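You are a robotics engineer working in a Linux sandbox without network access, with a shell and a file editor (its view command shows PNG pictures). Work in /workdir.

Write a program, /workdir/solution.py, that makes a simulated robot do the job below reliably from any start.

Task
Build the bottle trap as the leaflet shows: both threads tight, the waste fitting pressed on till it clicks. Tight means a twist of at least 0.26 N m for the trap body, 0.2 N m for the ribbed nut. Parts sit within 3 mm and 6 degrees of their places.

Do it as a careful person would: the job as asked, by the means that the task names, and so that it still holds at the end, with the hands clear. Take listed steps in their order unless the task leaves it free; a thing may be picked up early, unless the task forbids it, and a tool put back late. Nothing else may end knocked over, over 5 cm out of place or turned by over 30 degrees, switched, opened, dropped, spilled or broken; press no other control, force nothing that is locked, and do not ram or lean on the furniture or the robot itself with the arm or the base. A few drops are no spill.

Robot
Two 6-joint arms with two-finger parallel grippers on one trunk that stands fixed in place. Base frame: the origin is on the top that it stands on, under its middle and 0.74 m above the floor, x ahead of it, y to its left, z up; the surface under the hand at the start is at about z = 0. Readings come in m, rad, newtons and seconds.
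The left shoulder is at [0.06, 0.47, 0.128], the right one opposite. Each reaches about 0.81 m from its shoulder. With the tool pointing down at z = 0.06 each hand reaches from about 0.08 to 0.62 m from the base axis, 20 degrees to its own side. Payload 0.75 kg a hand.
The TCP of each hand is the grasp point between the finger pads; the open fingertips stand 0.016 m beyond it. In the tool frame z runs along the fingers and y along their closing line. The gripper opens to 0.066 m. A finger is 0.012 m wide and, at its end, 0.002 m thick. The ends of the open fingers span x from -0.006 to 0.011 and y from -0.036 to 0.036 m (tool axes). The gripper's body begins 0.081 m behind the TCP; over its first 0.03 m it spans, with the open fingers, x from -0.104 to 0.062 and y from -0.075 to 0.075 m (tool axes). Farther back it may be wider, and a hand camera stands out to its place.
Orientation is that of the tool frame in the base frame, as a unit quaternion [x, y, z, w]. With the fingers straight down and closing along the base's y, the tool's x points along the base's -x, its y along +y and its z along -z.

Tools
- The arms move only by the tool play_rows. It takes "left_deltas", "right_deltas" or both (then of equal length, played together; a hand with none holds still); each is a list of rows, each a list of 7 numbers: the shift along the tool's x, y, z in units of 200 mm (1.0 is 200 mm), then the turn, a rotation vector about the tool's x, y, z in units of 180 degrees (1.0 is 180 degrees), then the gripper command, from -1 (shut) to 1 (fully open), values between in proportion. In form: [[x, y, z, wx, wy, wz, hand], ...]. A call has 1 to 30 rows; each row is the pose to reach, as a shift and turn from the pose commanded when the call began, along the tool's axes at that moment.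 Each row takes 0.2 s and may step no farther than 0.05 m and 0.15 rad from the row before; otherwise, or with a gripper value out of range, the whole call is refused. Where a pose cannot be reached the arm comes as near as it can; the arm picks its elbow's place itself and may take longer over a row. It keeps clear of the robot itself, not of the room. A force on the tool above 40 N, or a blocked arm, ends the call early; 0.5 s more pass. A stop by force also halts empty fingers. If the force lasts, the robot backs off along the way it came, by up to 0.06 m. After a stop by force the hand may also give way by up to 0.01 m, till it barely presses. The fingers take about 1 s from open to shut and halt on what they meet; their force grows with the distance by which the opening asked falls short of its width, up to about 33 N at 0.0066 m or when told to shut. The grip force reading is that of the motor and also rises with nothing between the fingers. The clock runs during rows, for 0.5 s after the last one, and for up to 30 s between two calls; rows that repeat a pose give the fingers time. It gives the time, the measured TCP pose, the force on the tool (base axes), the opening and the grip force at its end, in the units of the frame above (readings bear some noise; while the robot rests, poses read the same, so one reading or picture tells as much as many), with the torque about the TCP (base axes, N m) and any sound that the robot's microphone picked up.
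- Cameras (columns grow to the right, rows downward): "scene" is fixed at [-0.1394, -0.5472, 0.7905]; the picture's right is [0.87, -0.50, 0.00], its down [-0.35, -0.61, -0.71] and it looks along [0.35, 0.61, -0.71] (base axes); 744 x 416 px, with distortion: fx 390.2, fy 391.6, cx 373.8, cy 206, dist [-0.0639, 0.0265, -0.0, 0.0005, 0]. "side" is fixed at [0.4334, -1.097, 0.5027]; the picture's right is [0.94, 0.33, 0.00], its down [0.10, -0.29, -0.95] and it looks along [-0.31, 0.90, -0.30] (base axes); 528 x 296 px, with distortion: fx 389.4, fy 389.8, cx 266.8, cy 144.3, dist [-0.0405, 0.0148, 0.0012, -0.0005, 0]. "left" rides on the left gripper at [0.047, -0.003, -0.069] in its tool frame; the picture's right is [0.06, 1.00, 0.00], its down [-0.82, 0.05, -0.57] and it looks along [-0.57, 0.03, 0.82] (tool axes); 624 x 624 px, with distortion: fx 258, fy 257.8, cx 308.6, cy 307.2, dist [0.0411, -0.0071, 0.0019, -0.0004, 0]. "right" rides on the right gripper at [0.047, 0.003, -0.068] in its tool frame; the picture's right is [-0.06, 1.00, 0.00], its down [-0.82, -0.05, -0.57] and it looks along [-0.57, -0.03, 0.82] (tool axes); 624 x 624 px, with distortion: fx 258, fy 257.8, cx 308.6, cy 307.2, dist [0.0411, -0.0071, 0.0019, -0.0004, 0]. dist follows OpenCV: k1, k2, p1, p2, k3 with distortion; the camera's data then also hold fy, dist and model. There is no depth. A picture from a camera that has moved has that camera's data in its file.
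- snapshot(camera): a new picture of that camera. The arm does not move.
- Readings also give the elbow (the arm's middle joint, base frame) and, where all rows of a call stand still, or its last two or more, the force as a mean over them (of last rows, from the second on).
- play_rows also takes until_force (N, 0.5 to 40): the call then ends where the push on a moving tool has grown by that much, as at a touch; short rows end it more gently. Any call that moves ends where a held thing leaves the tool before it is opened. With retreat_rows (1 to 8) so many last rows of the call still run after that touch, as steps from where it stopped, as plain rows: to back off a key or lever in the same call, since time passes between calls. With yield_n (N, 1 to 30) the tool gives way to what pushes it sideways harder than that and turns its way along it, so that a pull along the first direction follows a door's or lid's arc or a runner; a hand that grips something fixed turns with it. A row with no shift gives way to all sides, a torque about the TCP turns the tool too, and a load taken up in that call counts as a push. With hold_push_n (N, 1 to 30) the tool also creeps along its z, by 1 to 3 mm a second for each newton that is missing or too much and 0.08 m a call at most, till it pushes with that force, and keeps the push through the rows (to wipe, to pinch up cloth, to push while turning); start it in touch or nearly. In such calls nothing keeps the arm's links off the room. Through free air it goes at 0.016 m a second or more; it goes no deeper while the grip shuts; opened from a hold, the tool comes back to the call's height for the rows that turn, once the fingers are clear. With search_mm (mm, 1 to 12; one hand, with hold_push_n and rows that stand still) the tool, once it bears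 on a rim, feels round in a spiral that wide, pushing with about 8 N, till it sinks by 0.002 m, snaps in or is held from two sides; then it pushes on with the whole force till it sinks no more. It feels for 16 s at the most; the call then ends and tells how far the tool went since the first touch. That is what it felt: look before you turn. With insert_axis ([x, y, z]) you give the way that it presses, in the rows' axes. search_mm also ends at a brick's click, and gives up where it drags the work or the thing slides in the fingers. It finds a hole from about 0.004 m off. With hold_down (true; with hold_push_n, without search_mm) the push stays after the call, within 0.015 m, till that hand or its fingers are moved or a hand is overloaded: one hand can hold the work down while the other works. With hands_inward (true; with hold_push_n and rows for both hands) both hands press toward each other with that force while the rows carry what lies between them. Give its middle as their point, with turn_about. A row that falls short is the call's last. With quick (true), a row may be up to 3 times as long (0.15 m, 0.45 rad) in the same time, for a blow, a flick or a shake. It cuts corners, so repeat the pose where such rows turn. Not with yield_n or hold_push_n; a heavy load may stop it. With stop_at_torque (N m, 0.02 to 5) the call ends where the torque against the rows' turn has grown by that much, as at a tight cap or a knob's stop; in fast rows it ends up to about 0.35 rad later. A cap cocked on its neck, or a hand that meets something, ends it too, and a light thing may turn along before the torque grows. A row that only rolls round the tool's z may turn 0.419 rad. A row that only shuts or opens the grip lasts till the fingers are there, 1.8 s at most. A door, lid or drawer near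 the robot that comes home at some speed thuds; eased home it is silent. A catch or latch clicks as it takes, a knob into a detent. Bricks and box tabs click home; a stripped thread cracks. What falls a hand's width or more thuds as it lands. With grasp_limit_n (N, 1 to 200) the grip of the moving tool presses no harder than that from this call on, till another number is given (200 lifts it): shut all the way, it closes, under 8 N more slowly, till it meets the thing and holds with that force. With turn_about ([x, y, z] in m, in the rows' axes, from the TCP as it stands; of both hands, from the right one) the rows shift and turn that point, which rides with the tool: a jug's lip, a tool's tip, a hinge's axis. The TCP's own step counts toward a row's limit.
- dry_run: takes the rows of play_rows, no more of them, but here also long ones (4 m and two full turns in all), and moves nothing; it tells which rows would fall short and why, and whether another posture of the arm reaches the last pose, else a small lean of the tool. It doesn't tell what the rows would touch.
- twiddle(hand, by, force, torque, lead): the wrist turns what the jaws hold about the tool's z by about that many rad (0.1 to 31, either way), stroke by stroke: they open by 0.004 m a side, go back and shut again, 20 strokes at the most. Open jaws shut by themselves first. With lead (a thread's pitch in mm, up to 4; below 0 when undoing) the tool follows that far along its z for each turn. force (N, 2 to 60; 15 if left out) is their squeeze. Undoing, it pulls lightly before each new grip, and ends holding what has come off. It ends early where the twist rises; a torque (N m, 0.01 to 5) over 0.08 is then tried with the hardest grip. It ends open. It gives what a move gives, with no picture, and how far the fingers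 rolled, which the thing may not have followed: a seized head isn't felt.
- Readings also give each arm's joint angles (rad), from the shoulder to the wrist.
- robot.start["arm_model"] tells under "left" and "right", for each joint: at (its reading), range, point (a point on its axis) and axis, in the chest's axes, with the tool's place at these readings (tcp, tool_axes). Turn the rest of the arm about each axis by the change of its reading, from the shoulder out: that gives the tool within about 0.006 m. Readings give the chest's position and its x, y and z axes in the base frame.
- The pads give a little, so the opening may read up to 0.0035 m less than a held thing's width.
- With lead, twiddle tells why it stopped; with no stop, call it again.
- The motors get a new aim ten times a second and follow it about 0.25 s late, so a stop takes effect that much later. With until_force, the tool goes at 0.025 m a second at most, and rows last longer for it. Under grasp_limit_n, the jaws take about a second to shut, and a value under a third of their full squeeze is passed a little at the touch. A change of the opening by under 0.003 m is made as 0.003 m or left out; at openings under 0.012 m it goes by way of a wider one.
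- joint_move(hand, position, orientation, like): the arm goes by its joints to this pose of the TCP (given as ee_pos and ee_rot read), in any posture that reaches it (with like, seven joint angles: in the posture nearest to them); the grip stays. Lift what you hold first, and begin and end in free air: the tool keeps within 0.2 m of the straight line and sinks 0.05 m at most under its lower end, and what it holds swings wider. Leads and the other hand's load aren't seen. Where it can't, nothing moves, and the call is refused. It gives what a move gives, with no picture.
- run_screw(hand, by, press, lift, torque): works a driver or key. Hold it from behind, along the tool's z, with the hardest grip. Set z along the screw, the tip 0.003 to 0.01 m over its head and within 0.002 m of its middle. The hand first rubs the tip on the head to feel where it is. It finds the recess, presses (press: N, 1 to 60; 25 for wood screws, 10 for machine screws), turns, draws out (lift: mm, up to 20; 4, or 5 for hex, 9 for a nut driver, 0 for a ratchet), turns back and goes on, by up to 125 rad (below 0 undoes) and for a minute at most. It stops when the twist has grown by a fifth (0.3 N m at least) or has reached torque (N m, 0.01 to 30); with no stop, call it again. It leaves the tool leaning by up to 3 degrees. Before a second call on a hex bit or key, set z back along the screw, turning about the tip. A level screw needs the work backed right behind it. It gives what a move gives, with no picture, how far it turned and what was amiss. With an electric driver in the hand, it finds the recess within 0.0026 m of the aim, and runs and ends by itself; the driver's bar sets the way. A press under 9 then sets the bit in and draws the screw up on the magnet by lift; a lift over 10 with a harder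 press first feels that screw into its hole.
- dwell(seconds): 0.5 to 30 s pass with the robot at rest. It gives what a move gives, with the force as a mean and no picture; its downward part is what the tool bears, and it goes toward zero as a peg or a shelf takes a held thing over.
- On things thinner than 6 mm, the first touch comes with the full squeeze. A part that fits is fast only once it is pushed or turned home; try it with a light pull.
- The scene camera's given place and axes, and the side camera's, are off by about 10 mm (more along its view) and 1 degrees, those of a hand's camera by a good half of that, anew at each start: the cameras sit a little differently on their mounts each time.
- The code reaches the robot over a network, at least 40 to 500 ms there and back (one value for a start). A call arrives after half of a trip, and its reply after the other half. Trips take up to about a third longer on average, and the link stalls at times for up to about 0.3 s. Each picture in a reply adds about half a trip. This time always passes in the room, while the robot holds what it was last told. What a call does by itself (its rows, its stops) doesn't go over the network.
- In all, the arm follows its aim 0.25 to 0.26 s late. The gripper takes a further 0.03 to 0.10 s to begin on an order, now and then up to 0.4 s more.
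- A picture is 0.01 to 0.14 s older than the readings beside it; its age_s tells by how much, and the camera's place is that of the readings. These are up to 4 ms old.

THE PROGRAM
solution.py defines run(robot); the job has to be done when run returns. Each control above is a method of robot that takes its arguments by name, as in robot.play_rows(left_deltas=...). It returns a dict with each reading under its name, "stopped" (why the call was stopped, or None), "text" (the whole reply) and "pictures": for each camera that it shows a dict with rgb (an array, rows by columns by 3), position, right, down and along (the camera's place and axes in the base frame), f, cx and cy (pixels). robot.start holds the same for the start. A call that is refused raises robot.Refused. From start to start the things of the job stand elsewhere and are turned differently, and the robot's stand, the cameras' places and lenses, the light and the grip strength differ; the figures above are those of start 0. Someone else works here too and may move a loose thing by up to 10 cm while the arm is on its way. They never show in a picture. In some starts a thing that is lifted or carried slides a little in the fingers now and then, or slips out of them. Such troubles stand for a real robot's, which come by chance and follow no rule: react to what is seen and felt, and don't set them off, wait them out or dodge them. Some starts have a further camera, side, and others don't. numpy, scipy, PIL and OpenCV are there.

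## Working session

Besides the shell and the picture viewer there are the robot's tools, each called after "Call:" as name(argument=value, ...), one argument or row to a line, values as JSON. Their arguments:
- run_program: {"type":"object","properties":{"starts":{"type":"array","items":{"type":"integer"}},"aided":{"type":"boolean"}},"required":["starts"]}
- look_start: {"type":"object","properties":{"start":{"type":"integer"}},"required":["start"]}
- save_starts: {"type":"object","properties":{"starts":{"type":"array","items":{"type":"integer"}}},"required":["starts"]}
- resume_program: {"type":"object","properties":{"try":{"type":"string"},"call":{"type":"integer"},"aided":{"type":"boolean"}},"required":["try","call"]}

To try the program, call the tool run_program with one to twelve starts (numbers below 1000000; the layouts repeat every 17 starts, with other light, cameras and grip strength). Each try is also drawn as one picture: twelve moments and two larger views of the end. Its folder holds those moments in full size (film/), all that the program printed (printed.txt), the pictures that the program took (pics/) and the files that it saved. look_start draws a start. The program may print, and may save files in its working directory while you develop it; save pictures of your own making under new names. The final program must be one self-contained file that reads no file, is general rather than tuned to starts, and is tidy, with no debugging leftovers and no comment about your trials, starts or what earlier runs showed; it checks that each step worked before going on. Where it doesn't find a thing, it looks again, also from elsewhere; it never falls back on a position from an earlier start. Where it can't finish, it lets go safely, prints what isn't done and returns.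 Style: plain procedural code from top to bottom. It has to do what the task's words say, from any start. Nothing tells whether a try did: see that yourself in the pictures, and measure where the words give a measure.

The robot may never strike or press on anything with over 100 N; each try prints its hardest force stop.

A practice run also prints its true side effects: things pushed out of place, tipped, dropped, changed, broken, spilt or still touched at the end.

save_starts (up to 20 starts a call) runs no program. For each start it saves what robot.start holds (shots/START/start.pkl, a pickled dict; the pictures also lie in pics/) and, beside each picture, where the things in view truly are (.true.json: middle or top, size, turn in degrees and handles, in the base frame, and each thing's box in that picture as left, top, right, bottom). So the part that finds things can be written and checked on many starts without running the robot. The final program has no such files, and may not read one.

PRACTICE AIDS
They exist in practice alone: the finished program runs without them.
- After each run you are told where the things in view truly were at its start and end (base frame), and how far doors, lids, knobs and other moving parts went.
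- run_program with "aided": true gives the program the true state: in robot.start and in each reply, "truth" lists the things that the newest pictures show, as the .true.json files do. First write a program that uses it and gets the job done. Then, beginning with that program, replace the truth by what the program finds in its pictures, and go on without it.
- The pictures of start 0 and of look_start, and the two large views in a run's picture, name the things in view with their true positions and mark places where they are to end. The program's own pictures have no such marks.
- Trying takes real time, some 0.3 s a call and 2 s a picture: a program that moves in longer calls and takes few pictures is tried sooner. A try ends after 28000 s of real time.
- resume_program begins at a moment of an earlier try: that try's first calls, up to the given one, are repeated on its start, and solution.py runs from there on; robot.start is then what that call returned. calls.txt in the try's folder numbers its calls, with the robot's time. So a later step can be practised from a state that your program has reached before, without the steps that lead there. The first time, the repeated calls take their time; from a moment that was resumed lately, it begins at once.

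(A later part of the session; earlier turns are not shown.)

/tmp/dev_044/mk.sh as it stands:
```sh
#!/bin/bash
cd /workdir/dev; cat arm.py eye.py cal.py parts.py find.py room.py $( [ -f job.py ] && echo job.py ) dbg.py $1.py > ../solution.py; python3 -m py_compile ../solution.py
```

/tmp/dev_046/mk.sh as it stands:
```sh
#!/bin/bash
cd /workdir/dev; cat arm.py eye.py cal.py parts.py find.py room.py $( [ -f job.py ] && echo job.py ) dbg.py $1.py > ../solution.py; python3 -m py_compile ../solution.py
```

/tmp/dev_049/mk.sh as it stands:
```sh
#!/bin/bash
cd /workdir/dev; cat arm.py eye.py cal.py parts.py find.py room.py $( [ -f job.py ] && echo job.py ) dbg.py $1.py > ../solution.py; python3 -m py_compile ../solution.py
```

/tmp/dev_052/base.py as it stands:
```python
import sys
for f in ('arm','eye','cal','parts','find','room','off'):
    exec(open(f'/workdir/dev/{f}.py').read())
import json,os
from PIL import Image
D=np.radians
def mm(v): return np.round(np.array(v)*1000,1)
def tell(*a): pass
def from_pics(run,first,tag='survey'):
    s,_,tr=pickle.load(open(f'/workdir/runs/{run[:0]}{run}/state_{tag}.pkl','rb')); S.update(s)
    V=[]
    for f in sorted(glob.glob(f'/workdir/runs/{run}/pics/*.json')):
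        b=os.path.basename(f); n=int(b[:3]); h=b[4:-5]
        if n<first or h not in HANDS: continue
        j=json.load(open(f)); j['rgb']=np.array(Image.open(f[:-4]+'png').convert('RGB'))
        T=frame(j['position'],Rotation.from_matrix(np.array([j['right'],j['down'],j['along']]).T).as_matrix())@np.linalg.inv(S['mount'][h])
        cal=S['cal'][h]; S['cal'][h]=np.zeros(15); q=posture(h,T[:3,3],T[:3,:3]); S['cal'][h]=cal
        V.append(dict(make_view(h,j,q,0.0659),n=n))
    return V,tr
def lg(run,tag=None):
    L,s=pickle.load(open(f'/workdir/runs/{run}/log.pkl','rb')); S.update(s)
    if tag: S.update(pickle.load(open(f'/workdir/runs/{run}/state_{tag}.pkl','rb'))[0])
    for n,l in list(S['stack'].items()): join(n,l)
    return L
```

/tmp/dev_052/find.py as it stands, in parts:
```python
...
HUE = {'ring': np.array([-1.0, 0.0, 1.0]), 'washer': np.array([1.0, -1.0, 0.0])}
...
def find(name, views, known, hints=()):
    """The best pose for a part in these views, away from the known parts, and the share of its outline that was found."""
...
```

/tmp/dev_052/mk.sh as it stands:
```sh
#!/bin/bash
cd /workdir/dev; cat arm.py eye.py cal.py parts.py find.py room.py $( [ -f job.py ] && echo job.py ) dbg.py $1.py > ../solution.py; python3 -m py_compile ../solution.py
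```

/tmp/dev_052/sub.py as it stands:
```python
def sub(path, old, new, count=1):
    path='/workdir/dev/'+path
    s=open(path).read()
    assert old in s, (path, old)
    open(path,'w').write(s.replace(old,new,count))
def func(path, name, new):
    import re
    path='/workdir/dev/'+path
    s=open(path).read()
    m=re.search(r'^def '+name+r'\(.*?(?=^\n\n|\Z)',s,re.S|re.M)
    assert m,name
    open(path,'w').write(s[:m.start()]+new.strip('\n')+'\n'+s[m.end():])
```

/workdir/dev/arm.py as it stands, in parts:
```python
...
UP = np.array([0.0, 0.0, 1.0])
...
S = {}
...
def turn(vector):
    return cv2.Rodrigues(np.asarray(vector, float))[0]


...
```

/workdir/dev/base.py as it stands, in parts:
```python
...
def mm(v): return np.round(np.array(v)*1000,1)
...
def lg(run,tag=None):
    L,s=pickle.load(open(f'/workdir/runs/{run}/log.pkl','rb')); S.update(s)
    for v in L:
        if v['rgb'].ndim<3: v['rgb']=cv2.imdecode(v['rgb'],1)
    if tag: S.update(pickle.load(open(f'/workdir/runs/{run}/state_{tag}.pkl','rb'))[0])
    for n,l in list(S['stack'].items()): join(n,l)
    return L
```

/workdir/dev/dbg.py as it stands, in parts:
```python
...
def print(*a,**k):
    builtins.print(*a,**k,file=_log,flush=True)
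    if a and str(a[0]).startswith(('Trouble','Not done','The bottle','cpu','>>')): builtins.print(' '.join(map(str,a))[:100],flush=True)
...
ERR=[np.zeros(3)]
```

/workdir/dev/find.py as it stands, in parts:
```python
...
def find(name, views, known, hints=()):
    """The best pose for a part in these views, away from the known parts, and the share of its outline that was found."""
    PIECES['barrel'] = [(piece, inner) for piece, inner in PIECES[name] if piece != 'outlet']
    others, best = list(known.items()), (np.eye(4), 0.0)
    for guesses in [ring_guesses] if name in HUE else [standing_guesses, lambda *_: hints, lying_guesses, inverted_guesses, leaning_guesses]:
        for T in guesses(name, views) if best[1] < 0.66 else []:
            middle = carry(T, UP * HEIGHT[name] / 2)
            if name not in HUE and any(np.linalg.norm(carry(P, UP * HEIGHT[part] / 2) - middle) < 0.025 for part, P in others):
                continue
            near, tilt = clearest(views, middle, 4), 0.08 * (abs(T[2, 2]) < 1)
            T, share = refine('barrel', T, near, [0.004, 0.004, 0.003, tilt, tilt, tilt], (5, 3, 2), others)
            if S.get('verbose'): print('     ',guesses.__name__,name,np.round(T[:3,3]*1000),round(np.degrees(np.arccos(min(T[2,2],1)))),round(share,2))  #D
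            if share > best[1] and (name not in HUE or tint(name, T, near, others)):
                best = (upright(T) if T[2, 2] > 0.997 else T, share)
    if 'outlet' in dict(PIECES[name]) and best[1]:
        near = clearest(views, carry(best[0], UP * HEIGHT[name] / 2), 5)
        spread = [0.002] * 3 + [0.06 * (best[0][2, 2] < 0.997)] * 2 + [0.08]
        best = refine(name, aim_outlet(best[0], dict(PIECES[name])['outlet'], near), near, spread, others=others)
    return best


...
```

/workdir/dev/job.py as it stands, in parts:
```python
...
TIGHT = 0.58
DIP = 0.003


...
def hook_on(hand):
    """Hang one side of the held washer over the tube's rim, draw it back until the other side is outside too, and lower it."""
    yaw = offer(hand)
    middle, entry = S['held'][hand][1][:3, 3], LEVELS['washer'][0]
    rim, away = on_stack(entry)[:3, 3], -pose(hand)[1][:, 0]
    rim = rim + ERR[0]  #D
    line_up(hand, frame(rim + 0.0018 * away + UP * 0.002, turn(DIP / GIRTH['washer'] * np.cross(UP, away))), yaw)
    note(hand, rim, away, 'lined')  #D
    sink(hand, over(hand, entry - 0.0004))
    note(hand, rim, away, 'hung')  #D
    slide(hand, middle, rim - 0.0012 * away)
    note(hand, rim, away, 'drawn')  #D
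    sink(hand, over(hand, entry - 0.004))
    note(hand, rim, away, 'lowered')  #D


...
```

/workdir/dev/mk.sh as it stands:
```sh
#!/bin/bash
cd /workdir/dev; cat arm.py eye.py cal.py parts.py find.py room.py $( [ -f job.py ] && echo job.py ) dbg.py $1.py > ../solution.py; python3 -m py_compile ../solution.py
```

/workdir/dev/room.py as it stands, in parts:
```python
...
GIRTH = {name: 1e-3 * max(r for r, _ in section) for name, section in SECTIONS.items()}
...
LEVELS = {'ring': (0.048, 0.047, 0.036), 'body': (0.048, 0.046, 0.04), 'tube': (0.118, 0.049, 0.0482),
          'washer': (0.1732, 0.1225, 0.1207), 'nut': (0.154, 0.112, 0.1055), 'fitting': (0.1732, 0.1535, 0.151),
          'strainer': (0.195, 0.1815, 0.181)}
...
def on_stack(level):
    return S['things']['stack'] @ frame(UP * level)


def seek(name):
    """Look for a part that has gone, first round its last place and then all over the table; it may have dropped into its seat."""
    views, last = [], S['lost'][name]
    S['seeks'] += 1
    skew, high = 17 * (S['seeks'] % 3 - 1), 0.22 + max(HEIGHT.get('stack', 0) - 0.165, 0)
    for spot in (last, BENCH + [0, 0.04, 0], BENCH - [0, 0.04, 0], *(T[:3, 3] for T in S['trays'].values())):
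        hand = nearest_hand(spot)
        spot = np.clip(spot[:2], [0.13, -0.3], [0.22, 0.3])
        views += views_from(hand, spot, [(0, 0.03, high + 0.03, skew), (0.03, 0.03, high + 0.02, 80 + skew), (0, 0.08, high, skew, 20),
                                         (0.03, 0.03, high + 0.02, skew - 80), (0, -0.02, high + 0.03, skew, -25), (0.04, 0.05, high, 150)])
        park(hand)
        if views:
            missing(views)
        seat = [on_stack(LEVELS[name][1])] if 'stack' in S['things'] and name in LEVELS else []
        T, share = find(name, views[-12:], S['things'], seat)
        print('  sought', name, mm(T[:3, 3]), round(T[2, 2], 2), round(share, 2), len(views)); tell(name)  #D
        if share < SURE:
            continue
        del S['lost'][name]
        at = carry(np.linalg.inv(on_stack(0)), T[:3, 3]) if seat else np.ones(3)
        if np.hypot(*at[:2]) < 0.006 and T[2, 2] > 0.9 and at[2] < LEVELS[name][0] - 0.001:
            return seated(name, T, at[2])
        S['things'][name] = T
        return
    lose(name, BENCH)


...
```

```bash
cd /workdir/dev; cat > /tmp/ed1.py <<'E'
from sub import *
sub('job.py',"DIP = 0.003\n","")
sub('job.py',"turn(DIP / GIRTH['washer'] * np.cross(UP, away))","turn(0.12 * np.cross(UP, away))")
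sub('job.py',"    rim = rim + ERR[0]  #D\n","")
sub('find.py',"""    for guesses in [ring_guesses] if name in HUE else [standing_guesses, lambda *_: hints, lying_guesses, inverted_guesses, leaning_guesses]:
""","""    kinds = [ring_guesses] if name in HUE else [standing_guesses, lying_guesses, inverted_guesses, leaning_guesses]
    for guesses in [lambda *_: hints, *kinds]:
""")
sub('room.py',"""        seat = [on_stack(LEVELS[name][1])] if 'stack' in S['things'] and name in LEVELS else []
""","""        entry, _, home = LEVELS.get(name, (0, 0, 0))
        seat = [on_stack(level) for level in np.arange(home, entry, 0.005) if 'stack' in S['things']]
""")
sub('room.py',"at[2] < LEVELS[name][0] - 0.001:","at[2] < entry - 0.001:")
E
PYTHONPATH=. python3 /tmp/ed1.py; cat > /tmp/t2.py <<'E'
exec(open('/workdir/dev/base.py').read())
L=lg('056_start86')
V=[v for v in L if 625<v['n']<=656]
print([v['n'] for v in V], list(S['things']))
S['things'].pop('washer',None); S['verbose']=1
print(mm(S['things']['stack'][:3,3]),np.degrees(S['things']['stack'][:2,2]))
T,sh=find('washer',V,S['things'],[on_stack(l) for l in np.arange(0.1207,0.1732,0.005)])
print(mm(T[:3,3]),T[2,2],sh)
E
python3 /tmp/t2.py
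```

```text
[636, 640, 644, 648, 653] ['nut', 'fitting', 'strainer', 'stack', 'washer']
[166.2   0.8  -1.1] [0. 0.]
      <lambda> washer [165.  -0. 120.] 0 0.53
      <lambda> washer [164.  -0. 122.] 0 0.67
      <lambda> washer [166.   0. 129.] 0 0.48
      <lambda> washer [166.   0. 133.] 0 0.43
      <lambda> washer [166.   0. 138.] 0 0.4
      <lambda> washer [166.   1. 143.] 0 0.38
      <lambda> washer [166.   1. 149.] 0 0.4
      <lambda> washer [166.   1. 154.] 0 0.39
      <lambda> washer [166.   0. 159.] 0 0.34
      <lambda> washer [167.   1. 165.] 0 0.32
      <lambda> washer [167.   1. 171.] 0 0.31
[164.4  -0.4 122.5] 1.0 0.666762050235169
```

```bash
cd /workdir/dev; ./mk.sh e0; rm -rf /tmp/dev_057; cp -r /workdir/dev /tmp/dev_057
```

```text
(no output)
```

Call:
run_program(
  starts=[97,98,99,100,101,102,103,104,105,106,107,108],
  aided=true,
)

```text
start 97: the program ran to its end; ended at 1372 s after 781 calls; force stops 0; side effects: none; picture: runs/057_start97/film.png
truly, at the start (base frame, m): sediment cup middle [0.13, 0.019, 0.024], turned -114.0 degrees; sealing ring middle [0.093, 0.255, 0.014], turned -84.0 degrees; dip tube middle [0.175, 0.189, 0.067], turned -5.0 degrees; rubber washer middle [0.035, -0.174, 0.015], turned -97.0 degrees; waste strainer middle [0.156, -0.267, 0.021], turned 39.0 degrees; trap body middle [0.175, 0.336, 0.031], turned 114.0 degrees; ribbed nut middle [0.035, -0.26, 0.017], turned -97.0 degrees; waste fitting middle [0.119, -0.158, 0.027], turned 124.0 degrees; trap leaflet middle [0.449, 0.012, 0.133], turned -89.0 degrees; trap parts tray middle [0.163, 0.262, 0.009], turned -84.0 degrees; waste parts tray middle [0.099, -0.227, 0.007], turned -97.0 degrees
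truly, at the end (base frame, m): sediment cup middle [0.167, 0.0, 0.024], turned -159.0 degrees; sealing ring middle [0.166, 0.0, 0.038], turned -112.0 degrees; dip tube middle [0.167, 0.0, 0.11], turned 77.0 degrees; rubber washer middle [0.167, 0.0, 0.124], turned 174.0 degrees; waste strainer middle [0.168, -0.001, 0.198], turned -44.0 degrees; trap body middle [0.171, -0.013, 0.079], turned -71.0 degrees; ribbed nut middle [0.167, 0.0, 0.118], turned -132.0 degrees; waste fitting middle [0.167, 0.0, 0.174], turned 32.0 degrees; trap parts tray middle [0.163, 0.262, 0.009], turned -84.0 degrees; waste parts tray middle [0.099, -0.227, 0.007], turned -97.0 degrees
Trouble: the nut is not where it was
The bottle trap is built.
cpu 81

start 98: the program ran to its end; ended at 1368 s after 756 calls; force stops 0; side effects: none; picture: runs/057_start98/film.png
truly, at the start (base frame, m): sediment cup middle [0.191, 0.017, 0.024], turned 108.0 degrees; sealing ring middle [0.28, -0.26, 0.014], turned 85.0 degrees; dip tube middle [0.258, -0.195, 0.067], turned 89.0 degrees; rubber washer middle [0.218, 0.205, 0.015], turned 87.0 degrees; waste strainer middle [0.106, 0.296, 0.021], turned 60.0 degrees; trap body middle [0.161, -0.277, 0.029], turned -43.0 degrees; ribbed nut middle [0.198, 0.308, 0.017], turned 90.0 degrees; waste fitting middle [0.135, 0.221, 0.027], turned 179.0 degrees; waste parts tray middle [0.15, 0.253, 0.007], turned 87.0 degrees; trap parts tray middle [0.21, -0.255, 0.009], turned 85.0 degrees
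truly, at the end (base frame, m): sediment cup middle [0.158, 0.0, 0.024], turned 120.0 degrees; sealing ring middle [0.158, 0.0, 0.038], turned -128.0 degrees; dip tube middle [0.158, -0.001, 0.111], turned 24.0 degrees; rubber washer middle [0.157, 0.0, 0.124], turned 136.0 degrees; waste strainer middle [0.157, -0.001, 0.198], turned 143.0 degrees; trap body middle [0.157, 0.013, 0.079], turned 91.0 degrees; ribbed nut middle [0.158, 0.0, 0.118], turned -123.0 degrees; waste fitting middle [0.158, -0.001, 0.174], turned -96.0 degrees; trap parts tray middle [0.21, -0.255, 0.009], turned 85.0 degrees; waste parts tray middle [0.15, 0.253, 0.007], turned 87.0 degrees
Trouble: the nut is not where it was
The bottle trap is built.
cpu 87

start 99: the program ran to its end; ended at 1250 s after 712 calls; force stops 0; side effects: none; picture: runs/057_start99/film.png
truly, at the start (base frame, m): sediment cup middle [0.108, 0.023, 0.024], turned -95.0 degrees; sealing ring middle [0.049, 0.209, 0.014], turned -65.0 degrees; dip tube middle [0.201, 0.276, 0.067], turned 33.0 degrees; rubber washer middle [0.03, -0.186, 0.015], turned -80.0 degrees; waste strainer middle [0.12, -0.273, 0.021], turned 14.0 degrees; trap body middle [0.124, 0.274, 0.043], turned -65.0 degrees; ribbed nut middle [0.054, -0.268, 0.017], turned -80.0 degrees; waste fitting middle [0.221, -0.231, 0.027], turned 15.0 degrees; trap leaflet middle [0.46, 0.03, 0.133], turned -88.0 degrees; trap parts tray middle [0.113, 0.239, 0.009], turned -65.0 degrees; waste parts tray middle [0.107, -0.218, 0.007], turned -80.0 degrees
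truly, at the end (base frame, m): sediment cup middle [0.162, 0.004, 0.024], turned -7.0 degrees; sealing ring middle [0.162, 0.004, 0.038], turned 31.0 degrees; dip tube middle [0.162, 0.005, 0.11], turned 93.0 degrees; rubber washer middle [0.162, 0.005, 0.124], turned 161.0 degrees; waste strainer middle [0.161, 0.004, 0.198], turned -69.0 degrees; trap body middle [0.167, -0.008, 0.079], turned -71.0 degrees; ribbed nut middle [0.162, 0.004, 0.118], turned 168.0 degrees; waste fitting middle [0.162, 0.005, 0.174], turned -57.0 degrees; trap parts tray middle [0.113, 0.239, 0.009], turned -65.0 degrees; waste parts tray middle [0.107, -0.218, 0.007], turned -80.0 degrees
Trouble: the nut is not where it was
The bottle trap is built.
cpu 86

start 100: the program ran to its end; ended at 1210 s after 690 calls; force stops 0; side effects: none; picture: runs/057_start100/film.png
truly, at the start (base frame, m): sediment cup middle [0.12, 0.002, 0.024], turned -109.0 degrees; sealing ring middle [0.055, 0.229, 0.014], turned -73.0 degrees; dip tube middle [0.212, 0.321, 0.067], turned -62.0 degrees; rubber washer middle [0.066, -0.195, 0.015], turned -102.0 degrees; waste strainer middle [0.205, -0.323, 0.021], turned -146.0 degrees; trap body middle [0.139, 0.282, 0.043], turned -73.0 degrees; ribbed nut middle [0.106, -0.269, 0.017], turned 163.0 degrees; waste fitting middle [0.219, -0.231, 0.027], turned -15.0 degrees; trap leaflet middle [0.412, 0.055, 0.133], turned -88.0 degrees; trap parts tray middle [0.122, 0.249, 0.009], turned -73.0 degrees; waste parts tray middle [0.125, -0.254, 0.007], turned -102.0 degrees
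truly, at the end (base frame, m): sediment cup middle [0.157, 0.001, 0.024], turned -95.0 degrees; sealing ring middle [0.157, 0.002, 0.038], turned 48.0 degrees; dip tube middle [0.157, 0.001, 0.111], turned -5.0 degrees; rubber washer middle [0.157, 0.001, 0.124], turned 151.0 degrees; waste strainer middle [0.157, 0.001, 0.198], turned 159.0 degrees; trap body middle [0.16, -0.012, 0.079], turned -78.0 degrees; ribbed nut middle [0.157, 0.001, 0.119], turned 86.0 degrees; waste fitting middle [0.157, 0.001, 0.174], turned -78.0 degrees; waste parts tray middle [0.125, -0.254, 0.007], turned -102.0 degrees; trap parts tray middle [0.122, 0.249, 0.009], turned -73.0 degrees
The bottle trap is built.
cpu 68

start 101: the program ran to its end; ended at 1225 s after 750 calls; force stops 0; side effects: none; picture: runs/057_start101/film.png
truly, at the start (base frame, m): sediment cup middle [0.128, 0.032, 0.024], turned -86.0 degrees; sealing ring middle [0.034, 0.25, 0.014], turned -96.0 degrees; dip tube middle [0.211, 0.203, 0.067], turned -21.0 degrees; rubber washer middle [0.04, -0.177, 0.015], turned -88.0 degrees; waste strainer middle [0.167, -0.263, 0.021], turned -88.0 degrees; trap body middle [0.131, 0.267, 0.043], turned -96.0 degrees; ribbed nut middle [0.018, -0.296, 0.017], turned -131.0 degrees; waste fitting middle [0.22, -0.148, 0.027], turned 151.0 degrees; trap leaflet middle [0.441, 0.082, 0.133], turned -81.0 degrees; waste parts tray middle [0.111, -0.22, 0.007], turned -88.0 degrees; trap parts tray middle [0.103, 0.243, 0.009], turned -96.0 degrees
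truly, at the end (base frame, m): sediment cup middle [0.159, 0.001, 0.024], turned -8.0 degrees; sealing ring middle [0.159, 0.001, 0.038], turned -112.0 degrees; dip tube middle [0.159, 0.001, 0.111], turned 53.0 degrees; rubber washer middle [0.16, 0.001, 0.124], turned 171.0 degrees; waste strainer middle [0.16, 0.001, 0.198], turned -159.0 degrees; trap body middle [0.164, -0.012, 0.079], turned -71.0 degrees; ribbed nut middle [0.159, 0.001, 0.119], turned 102.0 degrees; waste fitting middle [0.159, 0.001, 0.174], turned 50.0 degrees; trap parts tray middle [0.103, 0.243, 0.009], turned -96.0 degrees; waste parts tray middle [0.111, -0.22, 0.007], turned -88.0 degrees
Trouble: the fitting is not where it was
The bottle trap is built.
cpu 69

start 102: the program ran to its end; ended at 1129 s after 730 calls; force stops 0; side effects: none; picture: runs/057_start102/film.png
truly, at the start (base frame, m): sediment cup middle [0.134, 0.017, 0.024], turned -98.0 degrees; sealing ring middle [0.096, 0.225, 0.014], turned -82.0 degrees; dip tube middle [0.245, 0.207, 0.067], turned -82.0 degrees; rubber washer middle [0.055, -0.188, 0.015], turned -82.0 degrees; waste strainer middle [0.192, -0.259, 0.021], turned -82.0 degrees; trap body middle [0.237, 0.322, 0.031], turned 144.0 degrees; ribbed nut middle [0.107, -0.266, 0.017], turned -85.0 degrees; waste fitting middle [0.221, -0.172, 0.027], turned 136.0 degrees; trap leaflet middle [0.467, 0.053, 0.133], turned -86.0 degrees; waste parts tray middle [0.131, -0.222, 0.007], turned -82.0 degrees; trap parts tray middle [0.165, 0.235, 0.009], turned -82.0 degrees
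truly, at the end (base frame, m): sediment cup middle [0.168, -0.002, 0.024], turned 65.0 degrees; sealing ring middle [0.167, -0.002, 0.038], turned -166.0 degrees; dip tube middle [0.168, -0.001, 0.111], turned -20.0 degrees; rubber washer middle [0.168, -0.002, 0.124], turned 169.0 degrees; waste strainer middle [0.167, -0.001, 0.198], turned -154.0 degrees; trap body middle [0.165, -0.015, 0.079], turned -101.0 degrees; ribbed nut middle [0.168, -0.002, 0.119], turned 175.0 degrees; waste fitting middle [0.168, -0.001, 0.174], turned 62.0 degrees; trap parts tray middle [0.165, 0.235, 0.009], turned -82.0 degrees; waste parts tray middle [0.131, -0.222, 0.007], turned -82.0 degrees
The bottle trap is built.
cpu 76

start 103: the program ran to its end; ended at 1091 s after 728 calls; force stops 0; side effects: none; picture: runs/057_start103/film.png
truly, at the start (base frame, m): sediment cup middle [0.13, 0.021, 0.024], turned -118.0 degrees; sealing ring middle [0.088, 0.196, 0.014], turned -75.0 degrees; dip tube middle [0.266, 0.19, 0.067], turned 166.0 degrees; rubber washer middle [0.072, -0.211, 0.015], turned -75.0 degrees; waste strainer middle [0.185, -0.273, 0.021], turned -108.0 degrees; trap body middle [0.173, 0.245, 0.043], turned -75.0 degrees; ribbed nut middle [0.103, -0.291, 0.017], turned -75.0 degrees; waste fitting middle [0.199, -0.183, 0.027], turned -75.0 degrees; trap leaflet middle [0.481, -0.027, 0.133], turned -92.0 degrees; trap parts tray middle [0.156, 0.213, 0.009], turned -75.0 degrees; waste parts tray middle [0.151, -0.237, 0.007], turned -75.0 degrees
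truly, at the end (base frame, m): sediment cup middle [0.167, 0.0, 0.024], turned -16.0 degrees; sealing ring middle [0.167, 0.0, 0.038], turned 46.0 degrees; dip tube middle [0.167, 0.0, 0.111], turned -137.0 degrees; rubber washer middle [0.167, 0.0, 0.124], turned 164.0 degrees; waste strainer middle [0.167, 0.0, 0.198], turned 180.0 degrees; trap body middle [0.17, -0.013, 0.079], turned -77.0 degrees; ribbed nut middle [0.167, 0.0, 0.119], turned -162.0 degrees; waste fitting middle [0.167, 0.0, 0.174], turned -147.0 degrees; waste parts tray middle [0.151, -0.237, 0.007], turned -75.0 degrees; trap parts tray middle [0.156, 0.213, 0.009], turned -75.0 degrees
Trouble: the body is not where it was
The bottle trap is built.
cpu 74

start 104: the program ran to its end; ended at 1206 s after 733 calls; force stops 0; side effects: none; picture: runs/057_start104/film.png
truly, at the start (base frame, m): sediment cup middle [0.132, 0.015, 0.024], turned -74.0 degrees; sealing ring middle [0.088, 0.186, 0.014], turned -62.0 degrees; dip tube middle [0.011, 0.236, 0.067], turned -120.0 degrees; rubber washer middle [0.054, -0.191, 0.015], turned -81.0 degrees; waste strainer middle [0.192, -0.26, 0.021], turned -81.0 degrees; trap body middle [0.16, 0.254, 0.043], turned -62.0 degrees; ribbed nut middle [0.044, -0.303, 0.017], turned 54.0 degrees; waste fitting middle [0.152, -0.178, 0.027], turned -46.0 degrees; trap leaflet middle [0.477, -0.008, 0.133], turned -97.0 degrees; trap parts tray middle [0.15, 0.219, 0.009], turned -62.0 degrees; waste parts tray middle [0.13, -0.224, 0.007], turned -81.0 degrees
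truly, at the end (base frame, m): sediment cup middle [0.156, 0.0, 0.024], turned -91.0 degrees; sealing ring middle [0.157, 0.0, 0.038], turned -22.0 degrees; dip tube middle [0.156, 0.0, 0.111], turned -8.0 degrees; rubber washer middle [0.156, 0.0, 0.124], turned 170.0 degrees; waste strainer middle [0.157, -0.001, 0.198], turned -153.0 degrees; trap body middle [0.161, -0.013, 0.079], turned -72.0 degrees; ribbed nut middle [0.156, 0.0, 0.119], turned -64.0 degrees; waste fitting middle [0.156, 0.0, 0.174], turned -128.0 degrees; waste parts tray middle [0.13, -0.224, 0.007], turned -81.0 degrees; trap parts tray middle [0.15, 0.219, 0.009], turned -62.0 degrees
Trouble: the body is not where it was
The bottle trap is built.
cpu 92

start 105: the program ran to its end; ended at 1194 s after 715 calls; force stops 0; side effects: none; picture: runs/057_start105/film.png
truly, at the start (base frame, m): sediment cup middle [0.106, -0.006, 0.024], turned -86.0 degrees; sealing ring middle [0.061, 0.189, 0.014], turned -80.0 degrees; dip tube middle [0.171, 0.171, 0.067], turned -161.0 degrees; rubber washer middle [0.066, -0.211, 0.015], turned -92.0 degrees; waste strainer middle [0.188, -0.305, 0.021], turned -92.0 degrees; trap body middle [0.223, 0.265, 0.029], turned 82.0 degrees; ribbed nut middle [0.153, -0.24, 0.017], turned 167.0 degrees; waste fitting middle [0.244, -0.23, 0.027], turned -68.0 degrees; trap leaflet middle [0.478, -0.049, 0.133], turned -77.0 degrees; trap parts tray middle [0.13, 0.201, 0.009], turned -80.0 degrees; waste parts tray middle [0.134, -0.258, 0.007], turned -92.0 degrees
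truly, at the end (base frame, m): sediment cup middle [0.167, 0.001, 0.024], turned 91.0 degrees; sealing ring middle [0.167, 0.002, 0.038], turned 146.0 degrees; dip tube middle [0.167, 0.002, 0.111], turned -77.0 degrees; rubber washer middle [0.167, 0.001, 0.124], turned 167.0 degrees; waste strainer middle [0.167, 0.002, 0.198], turned -155.0 degrees; trap body middle [0.172, -0.011, 0.079], turned -72.0 degrees; ribbed nut middle [0.167, 0.001, 0.119], turned -12.0 degrees; waste fitting middle [0.167, 0.002, 0.174], turned -131.0 degrees; waste parts tray middle [0.134, -0.258, 0.007], turned -92.0 degrees; trap parts tray middle [0.13, 0.201, 0.009], turned -81.0 degrees
The bottle trap is built.
cpu 73

start 106: the program ran to its end; ended at 1841 s after 1004 calls; force stops 0; side effects: none; picture: runs/057_start106/film.png
truly, at the start (base frame, m): sediment cup middle [0.113, -0.007, 0.024], turned -108.0 degrees; sealing ring middle [0.082, 0.202, 0.014], turned -81.0 degrees; dip tube middle [0.249, 0.252, 0.067], turned 18.0 degrees; rubber washer middle [0.084, -0.189, 0.015], turned -98.0 degrees; waste strainer middle [0.235, -0.31, 0.021], turned -53.0 degrees; trap body middle [0.172, 0.243, 0.043], turned -81.0 degrees; ribbed nut middle [0.237, -0.196, 0.017], turned 81.0 degrees; waste fitting middle [0.159, -0.194, 0.027], turned -29.0 degrees; trap leaflet middle [0.462, 0.017, 0.133], turned -98.0 degrees; trap parts tray middle [0.152, 0.212, 0.009], turned -81.0 degrees; waste parts tray middle [0.147, -0.243, 0.007], turned -98.0 degrees
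truly, at the end (base frame, m): sediment cup middle [0.166, -0.004, 0.024], turned -120.0 degrees; sealing ring middle [0.166, -0.005, 0.038], turned 51.0 degrees; dip tube middle [0.166, -0.004, 0.111], turned 73.0 degrees; rubber washer middle [0.166, -0.004, 0.124], turned -135.0 degrees; waste strainer middle [0.166, -0.004, 0.198], turned -107.0 degrees; trap body middle [0.169, -0.017, 0.079], turned -79.0 degrees; ribbed nut middle [0.166, -0.004, 0.119], turned 15.0 degrees; waste fitting middle [0.166, -0.004, 0.174], turned -115.0 degrees; waste parts tray middle [0.147, -0.243, 0.007], turned -98.0 degrees; trap parts tray middle [0.152, 0.212, 0.009], turned -81.0 degrees
Trouble: the washer is not home
Trouble: the nut does not go on
Trouble: the nut does not go on
The bottle trap is built.
cpu 83

start 107: the program ran to its end; ended at 1453 s after 784 calls; force stops 0; side effects: none; picture: runs/057_start107/film.png
truly, at the start (base frame, m): sediment cup middle [0.101, 0.011, 0.024], turned -77.0 degrees; sealing ring middle [0.04, 0.226, 0.014], turned -84.0 degrees; dip tube middle [0.213, 0.241, 0.067], turned -133.0 degrees; rubber washer middle [0.084, -0.204, 0.015], turned -75.0 degrees; waste strainer middle [0.248, -0.213, 0.021], turned -100.0 degrees; trap body middle [0.132, 0.262, 0.043], turned -84.0 degrees; ribbed nut middle [0.123, -0.297, 0.017], turned -86.0 degrees; waste fitting middle [0.158, -0.183, 0.027], turned 138.0 degrees; trap leaflet middle [0.482, 0.052, 0.133], turned -77.0 degrees; waste parts tray middle [0.163, -0.229, 0.007], turned -75.0 degrees; trap parts tray middle [0.11, 0.233, 0.009], turned -84.0 degrees
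truly, at the end (base frame, m): sediment cup middle [0.166, 0.006, 0.024], turned -90.0 degrees; sealing ring middle [0.166, 0.006, 0.038], turned -72.0 degrees; dip tube middle [0.165, 0.006, 0.111], turned -61.0 degrees; rubber washer middle [0.165, 0.005, 0.124], turned -152.0 degrees; waste strainer middle [0.165, 0.005, 0.198], turned -163.0 degrees; trap body middle [0.17, -0.007, 0.079], turned -71.0 degrees; ribbed nut middle [0.166, 0.006, 0.119], turned 174.0 degrees; waste fitting middle [0.165, 0.006, 0.174], turned 57.0 degrees; waste parts tray middle [0.163, -0.229, 0.007], turned -75.0 degrees; trap parts tray middle [0.11, 0.233, 0.009], turned -84.0 degrees
Trouble: the ring is not home
Trouble: row 3 steps farther than a row can; nothing moved
The bottle trap is built.
cpu 82

start 108: the program ran to its end; ended at 1996 s after 968 calls; force stops 0; side effects: none; picture: runs/057_start108/film.png
truly, at the start (base frame, m): sediment cup middle [0.152, 0.042, 0.024], turned 77.0 degrees; sealing ring middle [0.173, -0.212, 0.014], turned 98.0 degrees; dip tube middle [0.098, -0.276, 0.067], turned 26.0 degrees; rubber washer middle [0.201, 0.234, 0.015], turned 100.0 degrees; waste strainer middle [0.039, 0.291, 0.021], turned -111.0 degrees; trap body middle [-0.004, -0.268, 0.031], turned -160.0 degrees; ribbed nut middle [0.188, 0.304, 0.017], turned -167.0 degrees; waste fitting middle [0.129, 0.218, 0.027], turned 1.0 degrees; waste parts tray middle [0.125, 0.267, 0.007], turned 100.0 degrees; trap parts tray middle [0.104, -0.222, 0.009], turned 98.0 degrees
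truly, at the end (base frame, m): sediment cup middle [0.172, 0.002, 0.024], turned 51.0 degrees; sealing ring middle [0.171, 0.001, 0.038], turned 118.0 degrees; dip tube middle [0.171, 0.002, 0.111], turned -66.0 degrees; rubber washer middle [0.171, 0.002, 0.124], turned -95.0 degrees; waste strainer middle [0.171, 0.002, 0.198], turned -1.0 degrees; trap body middle [0.169, 0.015, 0.079], turned 103.0 degrees; ribbed nut middle [0.172, 0.002, 0.118], turned -117.0 degrees; waste fitting middle [0.171, 0.002, 0.174], turned -179.0 degrees; waste parts tray middle [0.125, 0.267, 0.007], turned 100.0 degrees; trap parts tray middle [0.104, -0.222, 0.009], turned 98.0 degrees
Trouble: the right arm was stopped: stopped in row 9 (right hand): the held thing left the tool; the
Trouble: the washer is not home
Trouble: the fitting is not where it was
The bottle trap is built.
cpu 104
```

```bash
cd /workdir; awk '/CHECKPOINT 4/,/CHECKPOINT 6/' runs/057_start106/log.txt | cut -c1-190
```

```text
CHECKPOINT 4 call 358 sim 640 23:17:39
   grip right washer yaw -55 z [ 0.  0. -1.] pitch 0 cost 6.1 None
   side [163.2   2.2  -0.2] moved [-0.8  0.1 -0. ] tilt [ 0.3 -0. ] 0.76 room 15.0
   side miss [ 0.6 -0.3 -1.9]
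#371 670s steady left p [164.5   0.3  85.7] z [ 12.2 -56. ] q5 -0.07 F [-0.8, 0.8, -0.2] T [0.04, 0.01, 0.05] w 0.0518 g 32.7
   grip right washer yaw -55 z [ 0.  0. -1.] pitch 0 cost 6.1 None
   sight washer [  83.9 -187.8   11.8] moved [ 0.5  0.3 -0.6] tilt [0. 0.] 0.78
   sight washer [  83.8 -187.6   11.8] moved [-0.1  0.1 -0. ] tilt [0. 0.] 0.82
#384 696s shut right p [  86.9 -185.9   30.3] z [0.2 0. ] q5 0.99 F [0.2, -1.5, -1.6] T [0.19, -0.08, 0.05] w 0.0252 g 0.1
   held washer [ 3.9  0.5 17.7] tilt [0.2 0.2] moved [ 0.1  0.5 -0.8] w 0.0252 0.66
   held washer [ 3.7  0.6 18.9] tilt [0.2 0.2] moved [-0.1  0.   1.2] w 0.0254 0.7
   sight stack [163.9   1.3  -0.5] moved [-0.1 -0.7 -0.4] tilt [0.4 0.1] 0.62
   hook washer lined [ 2.  -0.1  5.1] F [-2.6, -7.7, -6.6] ([0.167, 0.0, 0.181], 8, [0.175, 0.188])
   hook washer hung [1.9 0.4 0.5] F [0.5, 3.2, 0.6] ([0.167, 0.0, 0.177], 8, [0.17, 0.183])
   hook washer drawn [-0.6  0.6  1. ] F [-0.4, -4.1, -3.2] ([0.165, 0.001, 0.177], 8, [0.17, 0.184])
   hook washer lowered [ 0.2  1.9 -0.1] F [0.0, -0.7, 5.1] ([0.166, 0.002, 0.176], 8, [0.169, 0.182])
   sight stack [164.    1.1  -0.6] moved [ 0.1 -0.3 -0. ] tilt [0.3 0.2] 0.62
   gauge washer [165.    1.5 117.2] moved [ 0.3  0.1 -2.9] 0.5 False
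   TRUTH washer [0.166, 0.002, 0.171] yaw -141.0 tilt 21 [0.161, 0.18] 
   TRUTH cup [0.165, 0.0, 0.024] yaw -120.0 tilt 0 [0.0, 0.048] 
   sight stack [163.8   0.4  -0.6] moved [-0.2 -0.6 -0.1] tilt [0.4 0.3] 0.59
   gauge washer [164.4   1.1 120.1] moved [-0.1 -0.1  0.1] 0.54 False
   TRUTH washer [0.166, 0.002, 0.171] yaw -141.0 tilt 21 [0.161, 0.18] 
   TRUTH cup [0.165, 0.0, 0.024] yaw -120.0 tilt 0 [0.0, 0.048] 
   sight stack [164.3   0.9  -0.8] moved [ 0.5  0.4 -0.1] tilt [0.3 0.4] 0.57
   gauge washer [165.    1.7 118.6] moved [ 0.1  0.1 -1.3] 0.57 False
   TRUTH washer [0.166, 0.002, 0.171] yaw -141.0 tilt 21 [0.161, 0.18] 
   TRUTH cup [0.165, 0.0, 0.024] yaw -120.0 tilt 0 [0.0, 0.048] 
Trouble: the washer is not home
      at <lambda> > drop_in > confirm call 427
  sought washer [165.1   1.7 167. ] 0.93 0.82 5
   TRUTH washer [0.166, 0.002, 0.171] yaw -141.0 tilt 21 [0.161, 0.18] 
CHECKPOINT 5 call 462 sim 840 23:21:48
   grip right nut yaw -27 z [ 0.  0. -1.] pitch 0 cost 3.6 None
   side [164.2   1.5  -0.3] moved [-0.1  0.6  0.5] tilt [0.2 0.1] 0.7 room 15.0
   side miss [ 0.1 -0.4 -2.1]
#473 862s steady left p [165.4  -0.5  85. ] z [ 12.5 -55.9] q5 -0.06 F [-1.2, 0.0, -0.2] T [0.06, 0.06, 0.05] w 0.0518 g 32.8
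   grip right nut yaw -27 z [ 0.  0. -1.] pitch 0 cost 3.6 None
   sight nut [ 237.2 -194.3    3.5] moved [0.  0.6 0. ] tilt [0. 0.] 0.81
   sight nut [ 237.3 -194.6    3.5] moved [ 0.1 -0.3 -0. ] tilt [0. 0.] 0.81
#485 880s shut right p [ 237.  -194.5   29.2] z [ 0. -0.] q5 0.52 F [0.2, -0.7, 7.5] T [0.1, 0.06, -0.01] w 0.0468 g 33.2
   held nut [-0.3  0.2 25.9] tilt [0.2 0.5] moved [-0.2  0.2 -0.2] w 0.0468 0.71
   held nut [-0.5  0.3 25.8] tilt [0.8 0. ] moved [-0.1  0.1 -0. ] w 0.0468 0.67
   sight stack [164.7   0.4  -0.7] moved [ 0.4 -0.5  0.1] tilt [ 0.1 -0.1] 0.5
   TRUTH nut [0.166, -0.001, 0.169] yaw 36.0 tilt 1 [0.155, 0.182] 
   TRUTH cup [0.165, -0.001, 0.024] yaw -120.0 tilt 0 [0.0, 0.048] 
   TRUTH tube [0.165, -0.002, 0.111] yaw 83.0 tilt 0 [0.048, 0.173] 
   entered 8.8 42.8
   rests 42.8
#510 929s  right p [165.8   1.1 180. ] z [-2.3 -0.9] q5 1.61 F [2.3, 6.7, 13.0] T [-0.21, 0.25, 0.0] w 0.0468 g 32.7
   held nut [-0.9  0.4 25.6] tilt [ 1.8 -0. ] moved [-0.4  0.  -0.2] w 0.0468 0.69
   sight stack [164.1   0.1  -0.8] moved [-0.5 -0.3 -0.1] tilt [ 0.4 -0. ] 0.57
   TRUTH nut [0.165, -0.001, 0.17] yaw 37.0 tilt 0 [0.156, 0.183] 
   TRUTH cup [0.166, -0.001, 0.024] yaw -120.0 tilt 0 [0.0, 0.048] 
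   TRUTH tube [0.165, -0.002, 0.111] yaw 82.0 tilt 0 [0.048, 0.173] 
   entered 9.8 43.8
   rests 43.8
#531 968s  right p [166.2   0.7 180.7] z [-2.6 -0.8] q5 1.59 F [1.5, 3.1, 12.6] T [-0.44, 0.33, 0.03] w 0.0468 g 32.6
   held nut [-1.4  0.6 25.5] tilt [ 3.5 -0.7] moved [-0.5  0.2 -0.1] w 0.0468 0.66
   sight stack [164.1   0.3  -0.7] moved [-0.   0.2  0. ] tilt [0.4 0. ] 0.53
   TRUTH nut [0.166, -0.001, 0.17] yaw 36.0 tilt 3 [0.155, 0.184] 
   TRUTH cup [0.166, -0.001, 0.024] yaw -120.0 tilt 0 [0.0, 0.048] 
   TRUTH tube [0.165, -0.001, 0.111] yaw 81.0 tilt 0 [0.048, 0.173] 
   entered 9.7 43.7
   rests 43.7
#552 1007s  right p [166.3   1.1 180.5] z [-3.9 -0.8] q5 1.58 F [-1.5, -4.6, 8.7] T [-0.24, 0.26, 0.04] w 0.0466 g 31.8
   held nut [-1.9  0.2 25.1] tilt [6.4 0.4] moved [-0.6 -0.4 -0.4] w 0.0466 0.63
   sight stack [163.8   0.4  -0.8] moved [-0.3  0.  -0. ] tilt [ 0.5 -0. ] 0.52
   TRUTH nut [0.165, -0.001, 0.17] yaw 35.0 tilt 1 [0.156, 0.184] 
   TRUTH cup [0.166, -0.001, 0.024] yaw -120.0 tilt 0 [0.0, 0.048] 
   TRUTH tube [0.165, -0.001, 0.111] yaw 82.0 tilt 0 [0.048, 0.173] 
   entered 9.6 43.6
   rests 43.6
#573 1047s  right p [167.1   1.2 180. ] z [-7.4  0.3] q5 1.56 F [-3.5, -9.8, 5.8] T [-0.14, 0.18, 0.01] w 0.0466 g 31.8
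Trouble: the nut does not go on
      at screw_on_nut > bring > insert call 574
   place nut [ 105. -280.    4.] 0 cost -17.3
   held nut [-2.7  0.3 25.1] tilt [8.1 0.5] moved [-0.7  0.   0. ] w 0.0466 0.76
   grip right nut yaw 3 z [ 0.  0. -1.] pitch 0 cost 0.1 None
   side [164.8  -0.2  -0.2] moved [ 1.  -0.5  0.6] tilt [0.2 0.1] 0.72 room 15.0
   side miss [-0.5 -0.7 -2.1]
#609 1124s steady left p [166.3  -2.1  84.6] z [ 12.7 -55.9] q5 -0.06 F [-0.4, 0.1, 0.3] T [0.13, 0.05, 0.07] w 0.0518 g 32.6
   grip right nut yaw 3 z [ 0.  0. -1.] pitch 0 cost 0.1 None
   sight nut [ 104.1 -282.1    3.9] moved [ 0.2  0.2 -0.1] tilt [0. 0.] 0.74
   sight nut [ 104.2 -282.3    3.6] moved [ 0.  -0.2 -0.3] tilt [0. 0.] 0.74
#621 1142s shut right p [ 103.8 -282.6   29.3] z [-0.1 -0.1] q5 -0.02 F [-1.4, -0.2, 6.3] T [0.01, -0.05, -0.03] w 0.0463 g 32.5
   held nut [-0.5  0.3 25.3] tilt [ 1.1 -0.1] moved [-0.4  0.3 -0.6] w 0.0463 0.72
   held nut [-0.7  0.4 25.4] tilt [ 1.5 -0.7] moved [-0.2  0.2  0.1] w 0.0463 0.68
   sight stack [165.3  -1.9  -0.8] moved [ 1.4 -2.2  0. ] tilt [0.4 0.2] 0.58
   TRUTH nut [0.166, -0.003, 0.17] yaw 32.0 tilt 2 [0.156, 0.183] 
   TRUTH cup [0.166, -0.003, 0.024] yaw -120.0 tilt 0 [0.0, 0.048] 
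   TRUTH tube [0.166, -0.003, 0.111] yaw 79.0 tilt 0 [0.048, 0.173] 
   entered 8.9 42.9
   rests 42.9
#642 1183s  right p [167.4  -0.8 179.5] z [-2.4 -1.5] q5 1.59 F [-0.1, -0.3, 8.9] T [-0.28, 0.32, 0.05] w 0.0463 g 33.5
   held nut [-0.7  0.5 25.4] tilt [ 1.4 -0.8] moved [0. 0. 0.] w 0.0463 0.69
   sight stack [165.1  -1.7  -0.9] moved [-0.1  0.2 -0.1] tilt [0.5 0.1] 0.57
   TRUTH nut [0.166, -0.002, 0.169] yaw 32.0 tilt 1 [0.156, 0.183] 
   TRUTH cup [0.166, -0.003, 0.024] yaw -120.0 tilt 0 [0.0, 0.048] 
   TRUTH tube [0.166, -0.003, 0.111] yaw 78.0 tilt 0 [0.048, 0.173] 
   entered 8.9 42.9
   rests 42.9
#662 1220s  right p [166.8  -0.2 179.4] z [-2.  -1.3] q5 1.59 F [1.8, 3.5, 11.0] T [-0.18, 0.29, -0.03] w 0.0463 g 33.1
   held nut [-0.8  0.5 25.4] tilt [ 1.4 -0.8] moved [-0.1  0.   0. ] w 0.0463 0.67
   sight stack [164.3  -1.5  -0.9] moved [-0.8  0.2 -0. ] tilt [0.4 0.1] 0.58
   TRUTH nut [0.165, -0.003, 0.17] yaw 32.0 tilt 1 [0.157, 0.184] 
   TRUTH cup [0.166, -0.003, 0.024] yaw -120.0 tilt 0 [0.0, 0.048] 
   TRUTH tube [0.166, -0.003, 0.111] yaw 75.0 tilt 1 [0.048, 0.174] 
   entered 9.1 43.1
   rests 43.1
#682 1257s  right p [166.1  -0.4 179.6] z [-2.  -1.1] q5 1.6 F [-1.3, -8.4, 5.0] T [0.33, 0.06, -0.01] w 0.0463 g 33.0
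   held nut [-1.1  0.5 25.1] tilt [ 2.7 -0.7] moved [-0.3  0.  -0.3] w 0.0463 0.66
   sight stack [164.3  -1.6  -1. ] moved [ 0.  -0.1 -0.1] tilt [0.4 0.1] 0.58
   TRUTH nut [0.165, -0.003, 0.169] yaw 32.0 tilt 1 [0.156, 0.183] 
   TRUTH cup [0.166, -0.003, 0.024] yaw -120.0 tilt 0 [0.0, 0.048] 
   TRUTH tube [0.165, -0.003, 0.111] yaw 74.0 tilt 1 [0.048, 0.174] 
   entered 9.8 43.8
   rests 43.8
#704 1302s  right p [166.3  -0.7 179.9] z [-3.6 -0.8] q5 1.59 F [-0.5, -5.5, 6.5] T [0.18, 0.04, 0.04] w 0.0463 g 32.4
Trouble: the nut does not go on
      at screw_on_nut > bring > insert call 705
   place nut [ 105. -280.    4.] 0 cost -17.3
   held nut [-1.1  0.3 24.9] tilt [ 2.6 -0.1] moved [ 0.  -0.2 -0.1] w 0.0463 0.75
   grip right nut yaw 3 z [ 0.  0. -1.] pitch 0 cost 0.1 None
   side [165.8  -2.1   0. ] moved [ 1.4 -0.5  1. ] tilt [-0.3  0.2] 0.7 room 15.0
   side miss [ 0.7  0.1 -1.6]
#740 1379s steady left p [165.7  -3.7  86.3] z [ 12.4 -55.9] q5 -0.06 F [-1.3, 1.4, 0.2] T [0.33, 0.09, 0.03] w 0.0518 g 32.5
   grip right nut yaw 3 z [ 0.  0. -1.] pitch 0 cost 0.1 None
   sight nut [ 105.1 -281.8    3.8] moved [-0.   0.3 -0.2] tilt [0. 0.] 0.74
   sight nut [ 105.3 -281.7    3.6] moved [ 0.3  0.1 -0.2] tilt [0. 0.] 0.75
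#752 1397s shut right p [ 104.8 -282.    29.1] z [-0.2 -0.1] q5 -0.02 F [-2.6, -2.7, 6.8] T [0.06, -0.13, -0.08] w 0.0466 g 33.2
   held nut [-0.5  0.2 25. ] tilt [ 1.1 -0.5] moved [-0.6  0.2 -1.3] w 0.0466 0.72
   held nut [-0.7  0.3 25.1] tilt [ 1.5 -0.7] moved [-0.1  0.1  0.1] w 0.0466 0.67
   sight stack [164.3  -3.4  -1.1] moved [ 0.  -1.8 -0.1] tilt [0.4 0.1] 0.53
   TRUTH nut [0.165, -0.005, 0.169] yaw 30.0 tilt 1 [0.155, 0.182] 
   TRUTH cup [0.166, -0.005, 0.024] yaw -120.0 tilt 0 [0.0, 0.048] 
   TRUTH tube [0.165, -0.005, 0.111] yaw 73.0 tilt 0 [0.048, 0.173] 
   entered 9.7 43.7
   rests 43.7
#769 1431s  right p [165.7  -2.3 179.8] z [-2.4 -1.4] q5 1.59 F [-3.8, -17.1, -0.4] T [0.39, -0.04, 0.0] w 0.0466 g 33.1
   held nut [-1.2  0.5 25. ] tilt [ 3.2 -1.2] moved [-0.6  0.2 -0.1] w 0.0466 0.66
   sight stack [164.5  -3.6  -1. ] moved [ 0.1 -0.2  0. ] tilt [0.4 0.3] 0.5
   TRUTH nut [0.166, -0.004, 0.168] yaw 30.0 tilt 3 [0.154, 0.183] 
   TRUTH cup [0.166, -0.005, 0.024] yaw -120.0 tilt 0 [0.0, 0.048] 
   TRUTH tube [0.165, -0.004, 0.111] yaw 72.0 tilt 0 [0.048, 0.173] 
   entered 8.9 43.0
   rests 43.0
#786 1462s  right p [166.1  -1.7 178.9] z [-4.3 -2.7] q5 1.58 F [3.9, 12.6, 15.2] T [-0.51, 0.15, -0.03] w 0.0466 g 32.8
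   held nut [-1.5  0.4 24.8] tilt [ 4.5 -0.9] moved [-0.2 -0.1 -0.3] w 0.0466 0.68
   sight stack [165.   -2.2  -1.1] moved [ 0.5  1.4 -0. ] tilt [0.4 0. ] 0.55
   TRUTH nut [0.166, -0.004, 0.169] yaw 30.0 tilt 1 [0.156, 0.182] 
   TRUTH cup [0.166, -0.005, 0.024] yaw -120.0 tilt 0 [0.0, 0.048] 
   TRUTH tube [0.166, -0.004, 0.111] yaw 73.0 tilt 0 [0.048, 0.173] 
   entered 8.8 42.8
   rests 42.8
#799 1484s  right p [166.8  -2.  178.5] z [-5.2 -0.6] q5 1.57 F [3.2, 14.5, 14.5] T [-0.59, 0.15, 0.01] w 0.0466 g 32.9
   held nut [-1.4  0.4 24.7] tilt [ 4.7 -0.7] moved [ 0.  -0.  -0.1] w 0.0466 0.7
   sight stack [165.   -2.9  -1.1] moved [-0.  -0.7 -0. ] tilt [0.4 0.1] 0.57
   TRUTH nut [0.166, -0.004, 0.169] yaw 30.0 tilt 1 [0.156, 0.183] 
   TRUTH cup [0.166, -0.005, 0.024] yaw -120.0 tilt 0 [0.0, 0.048] 
   TRUTH tube [0.166, -0.004, 0.111] yaw 73.0 tilt 0 [0.048, 0.173] 
   entered -0.2 33.8
   rests 0.2
#813 1508s  right p [167.   -3.5 135.8] z [-5.2  0.1] q5 1.55 F [5.8, 20.6, 2.5] T [-0.49, 0.05, 0.07] w 0.0463 g 32.8
   gauge nut [166.4  -4.  111. ] moved [ 0.5 -1.3  0.1] 0.67 False
10.52:0.15 9.52:0.12 8.52:0.05 7.52:0.15 6.52:0.10 5.81:0.11    gauge nut [165.9  -4.  108.5] moved [ 0.1 -1.4 -2.3] 0.72 False
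4.81:0.11 3.81:0.13 2.81:0.05 1.81:0.12 0.81:0.14 0.10:0.12    gauge nut [165.2  -4.1 106. ] moved [-0.6 -1.4 -2.5] 0.69 False
0.00:0.07 -0.10:0.06 -0.20:0.04 -0.30:0.11 -0.40:0.11 -0.50:0.13 -0.60:0.09 -0.70:0.14 -0.80:0.16 -0.90:0.13 -1.00:0.20 -1.10:0.23 -1.14:0.28 -1.18:0.31 -1.22:0.16 -1.32:0.39 -1.36:0.44 -1.4
   sight stack [164.1  -4.3  -1.1] moved [-0.9 -1.5  0. ] tilt [0.6 0.8] 0.61
   gauge nut [165.2  -2.7 104.5] moved [0.1 0.2 0. ] 0.4 False
   TRUTH nut [0.166, -0.004, 0.119] yaw 15.0 tilt 1 [0.105, 0.132] 
   TRUTH cup [0.166, -0.005, 0.024] yaw -120.0 tilt 1 [0.0, 0.049] 
CHECKPOINT 6 call 892 sim 1653 23:48:35
```

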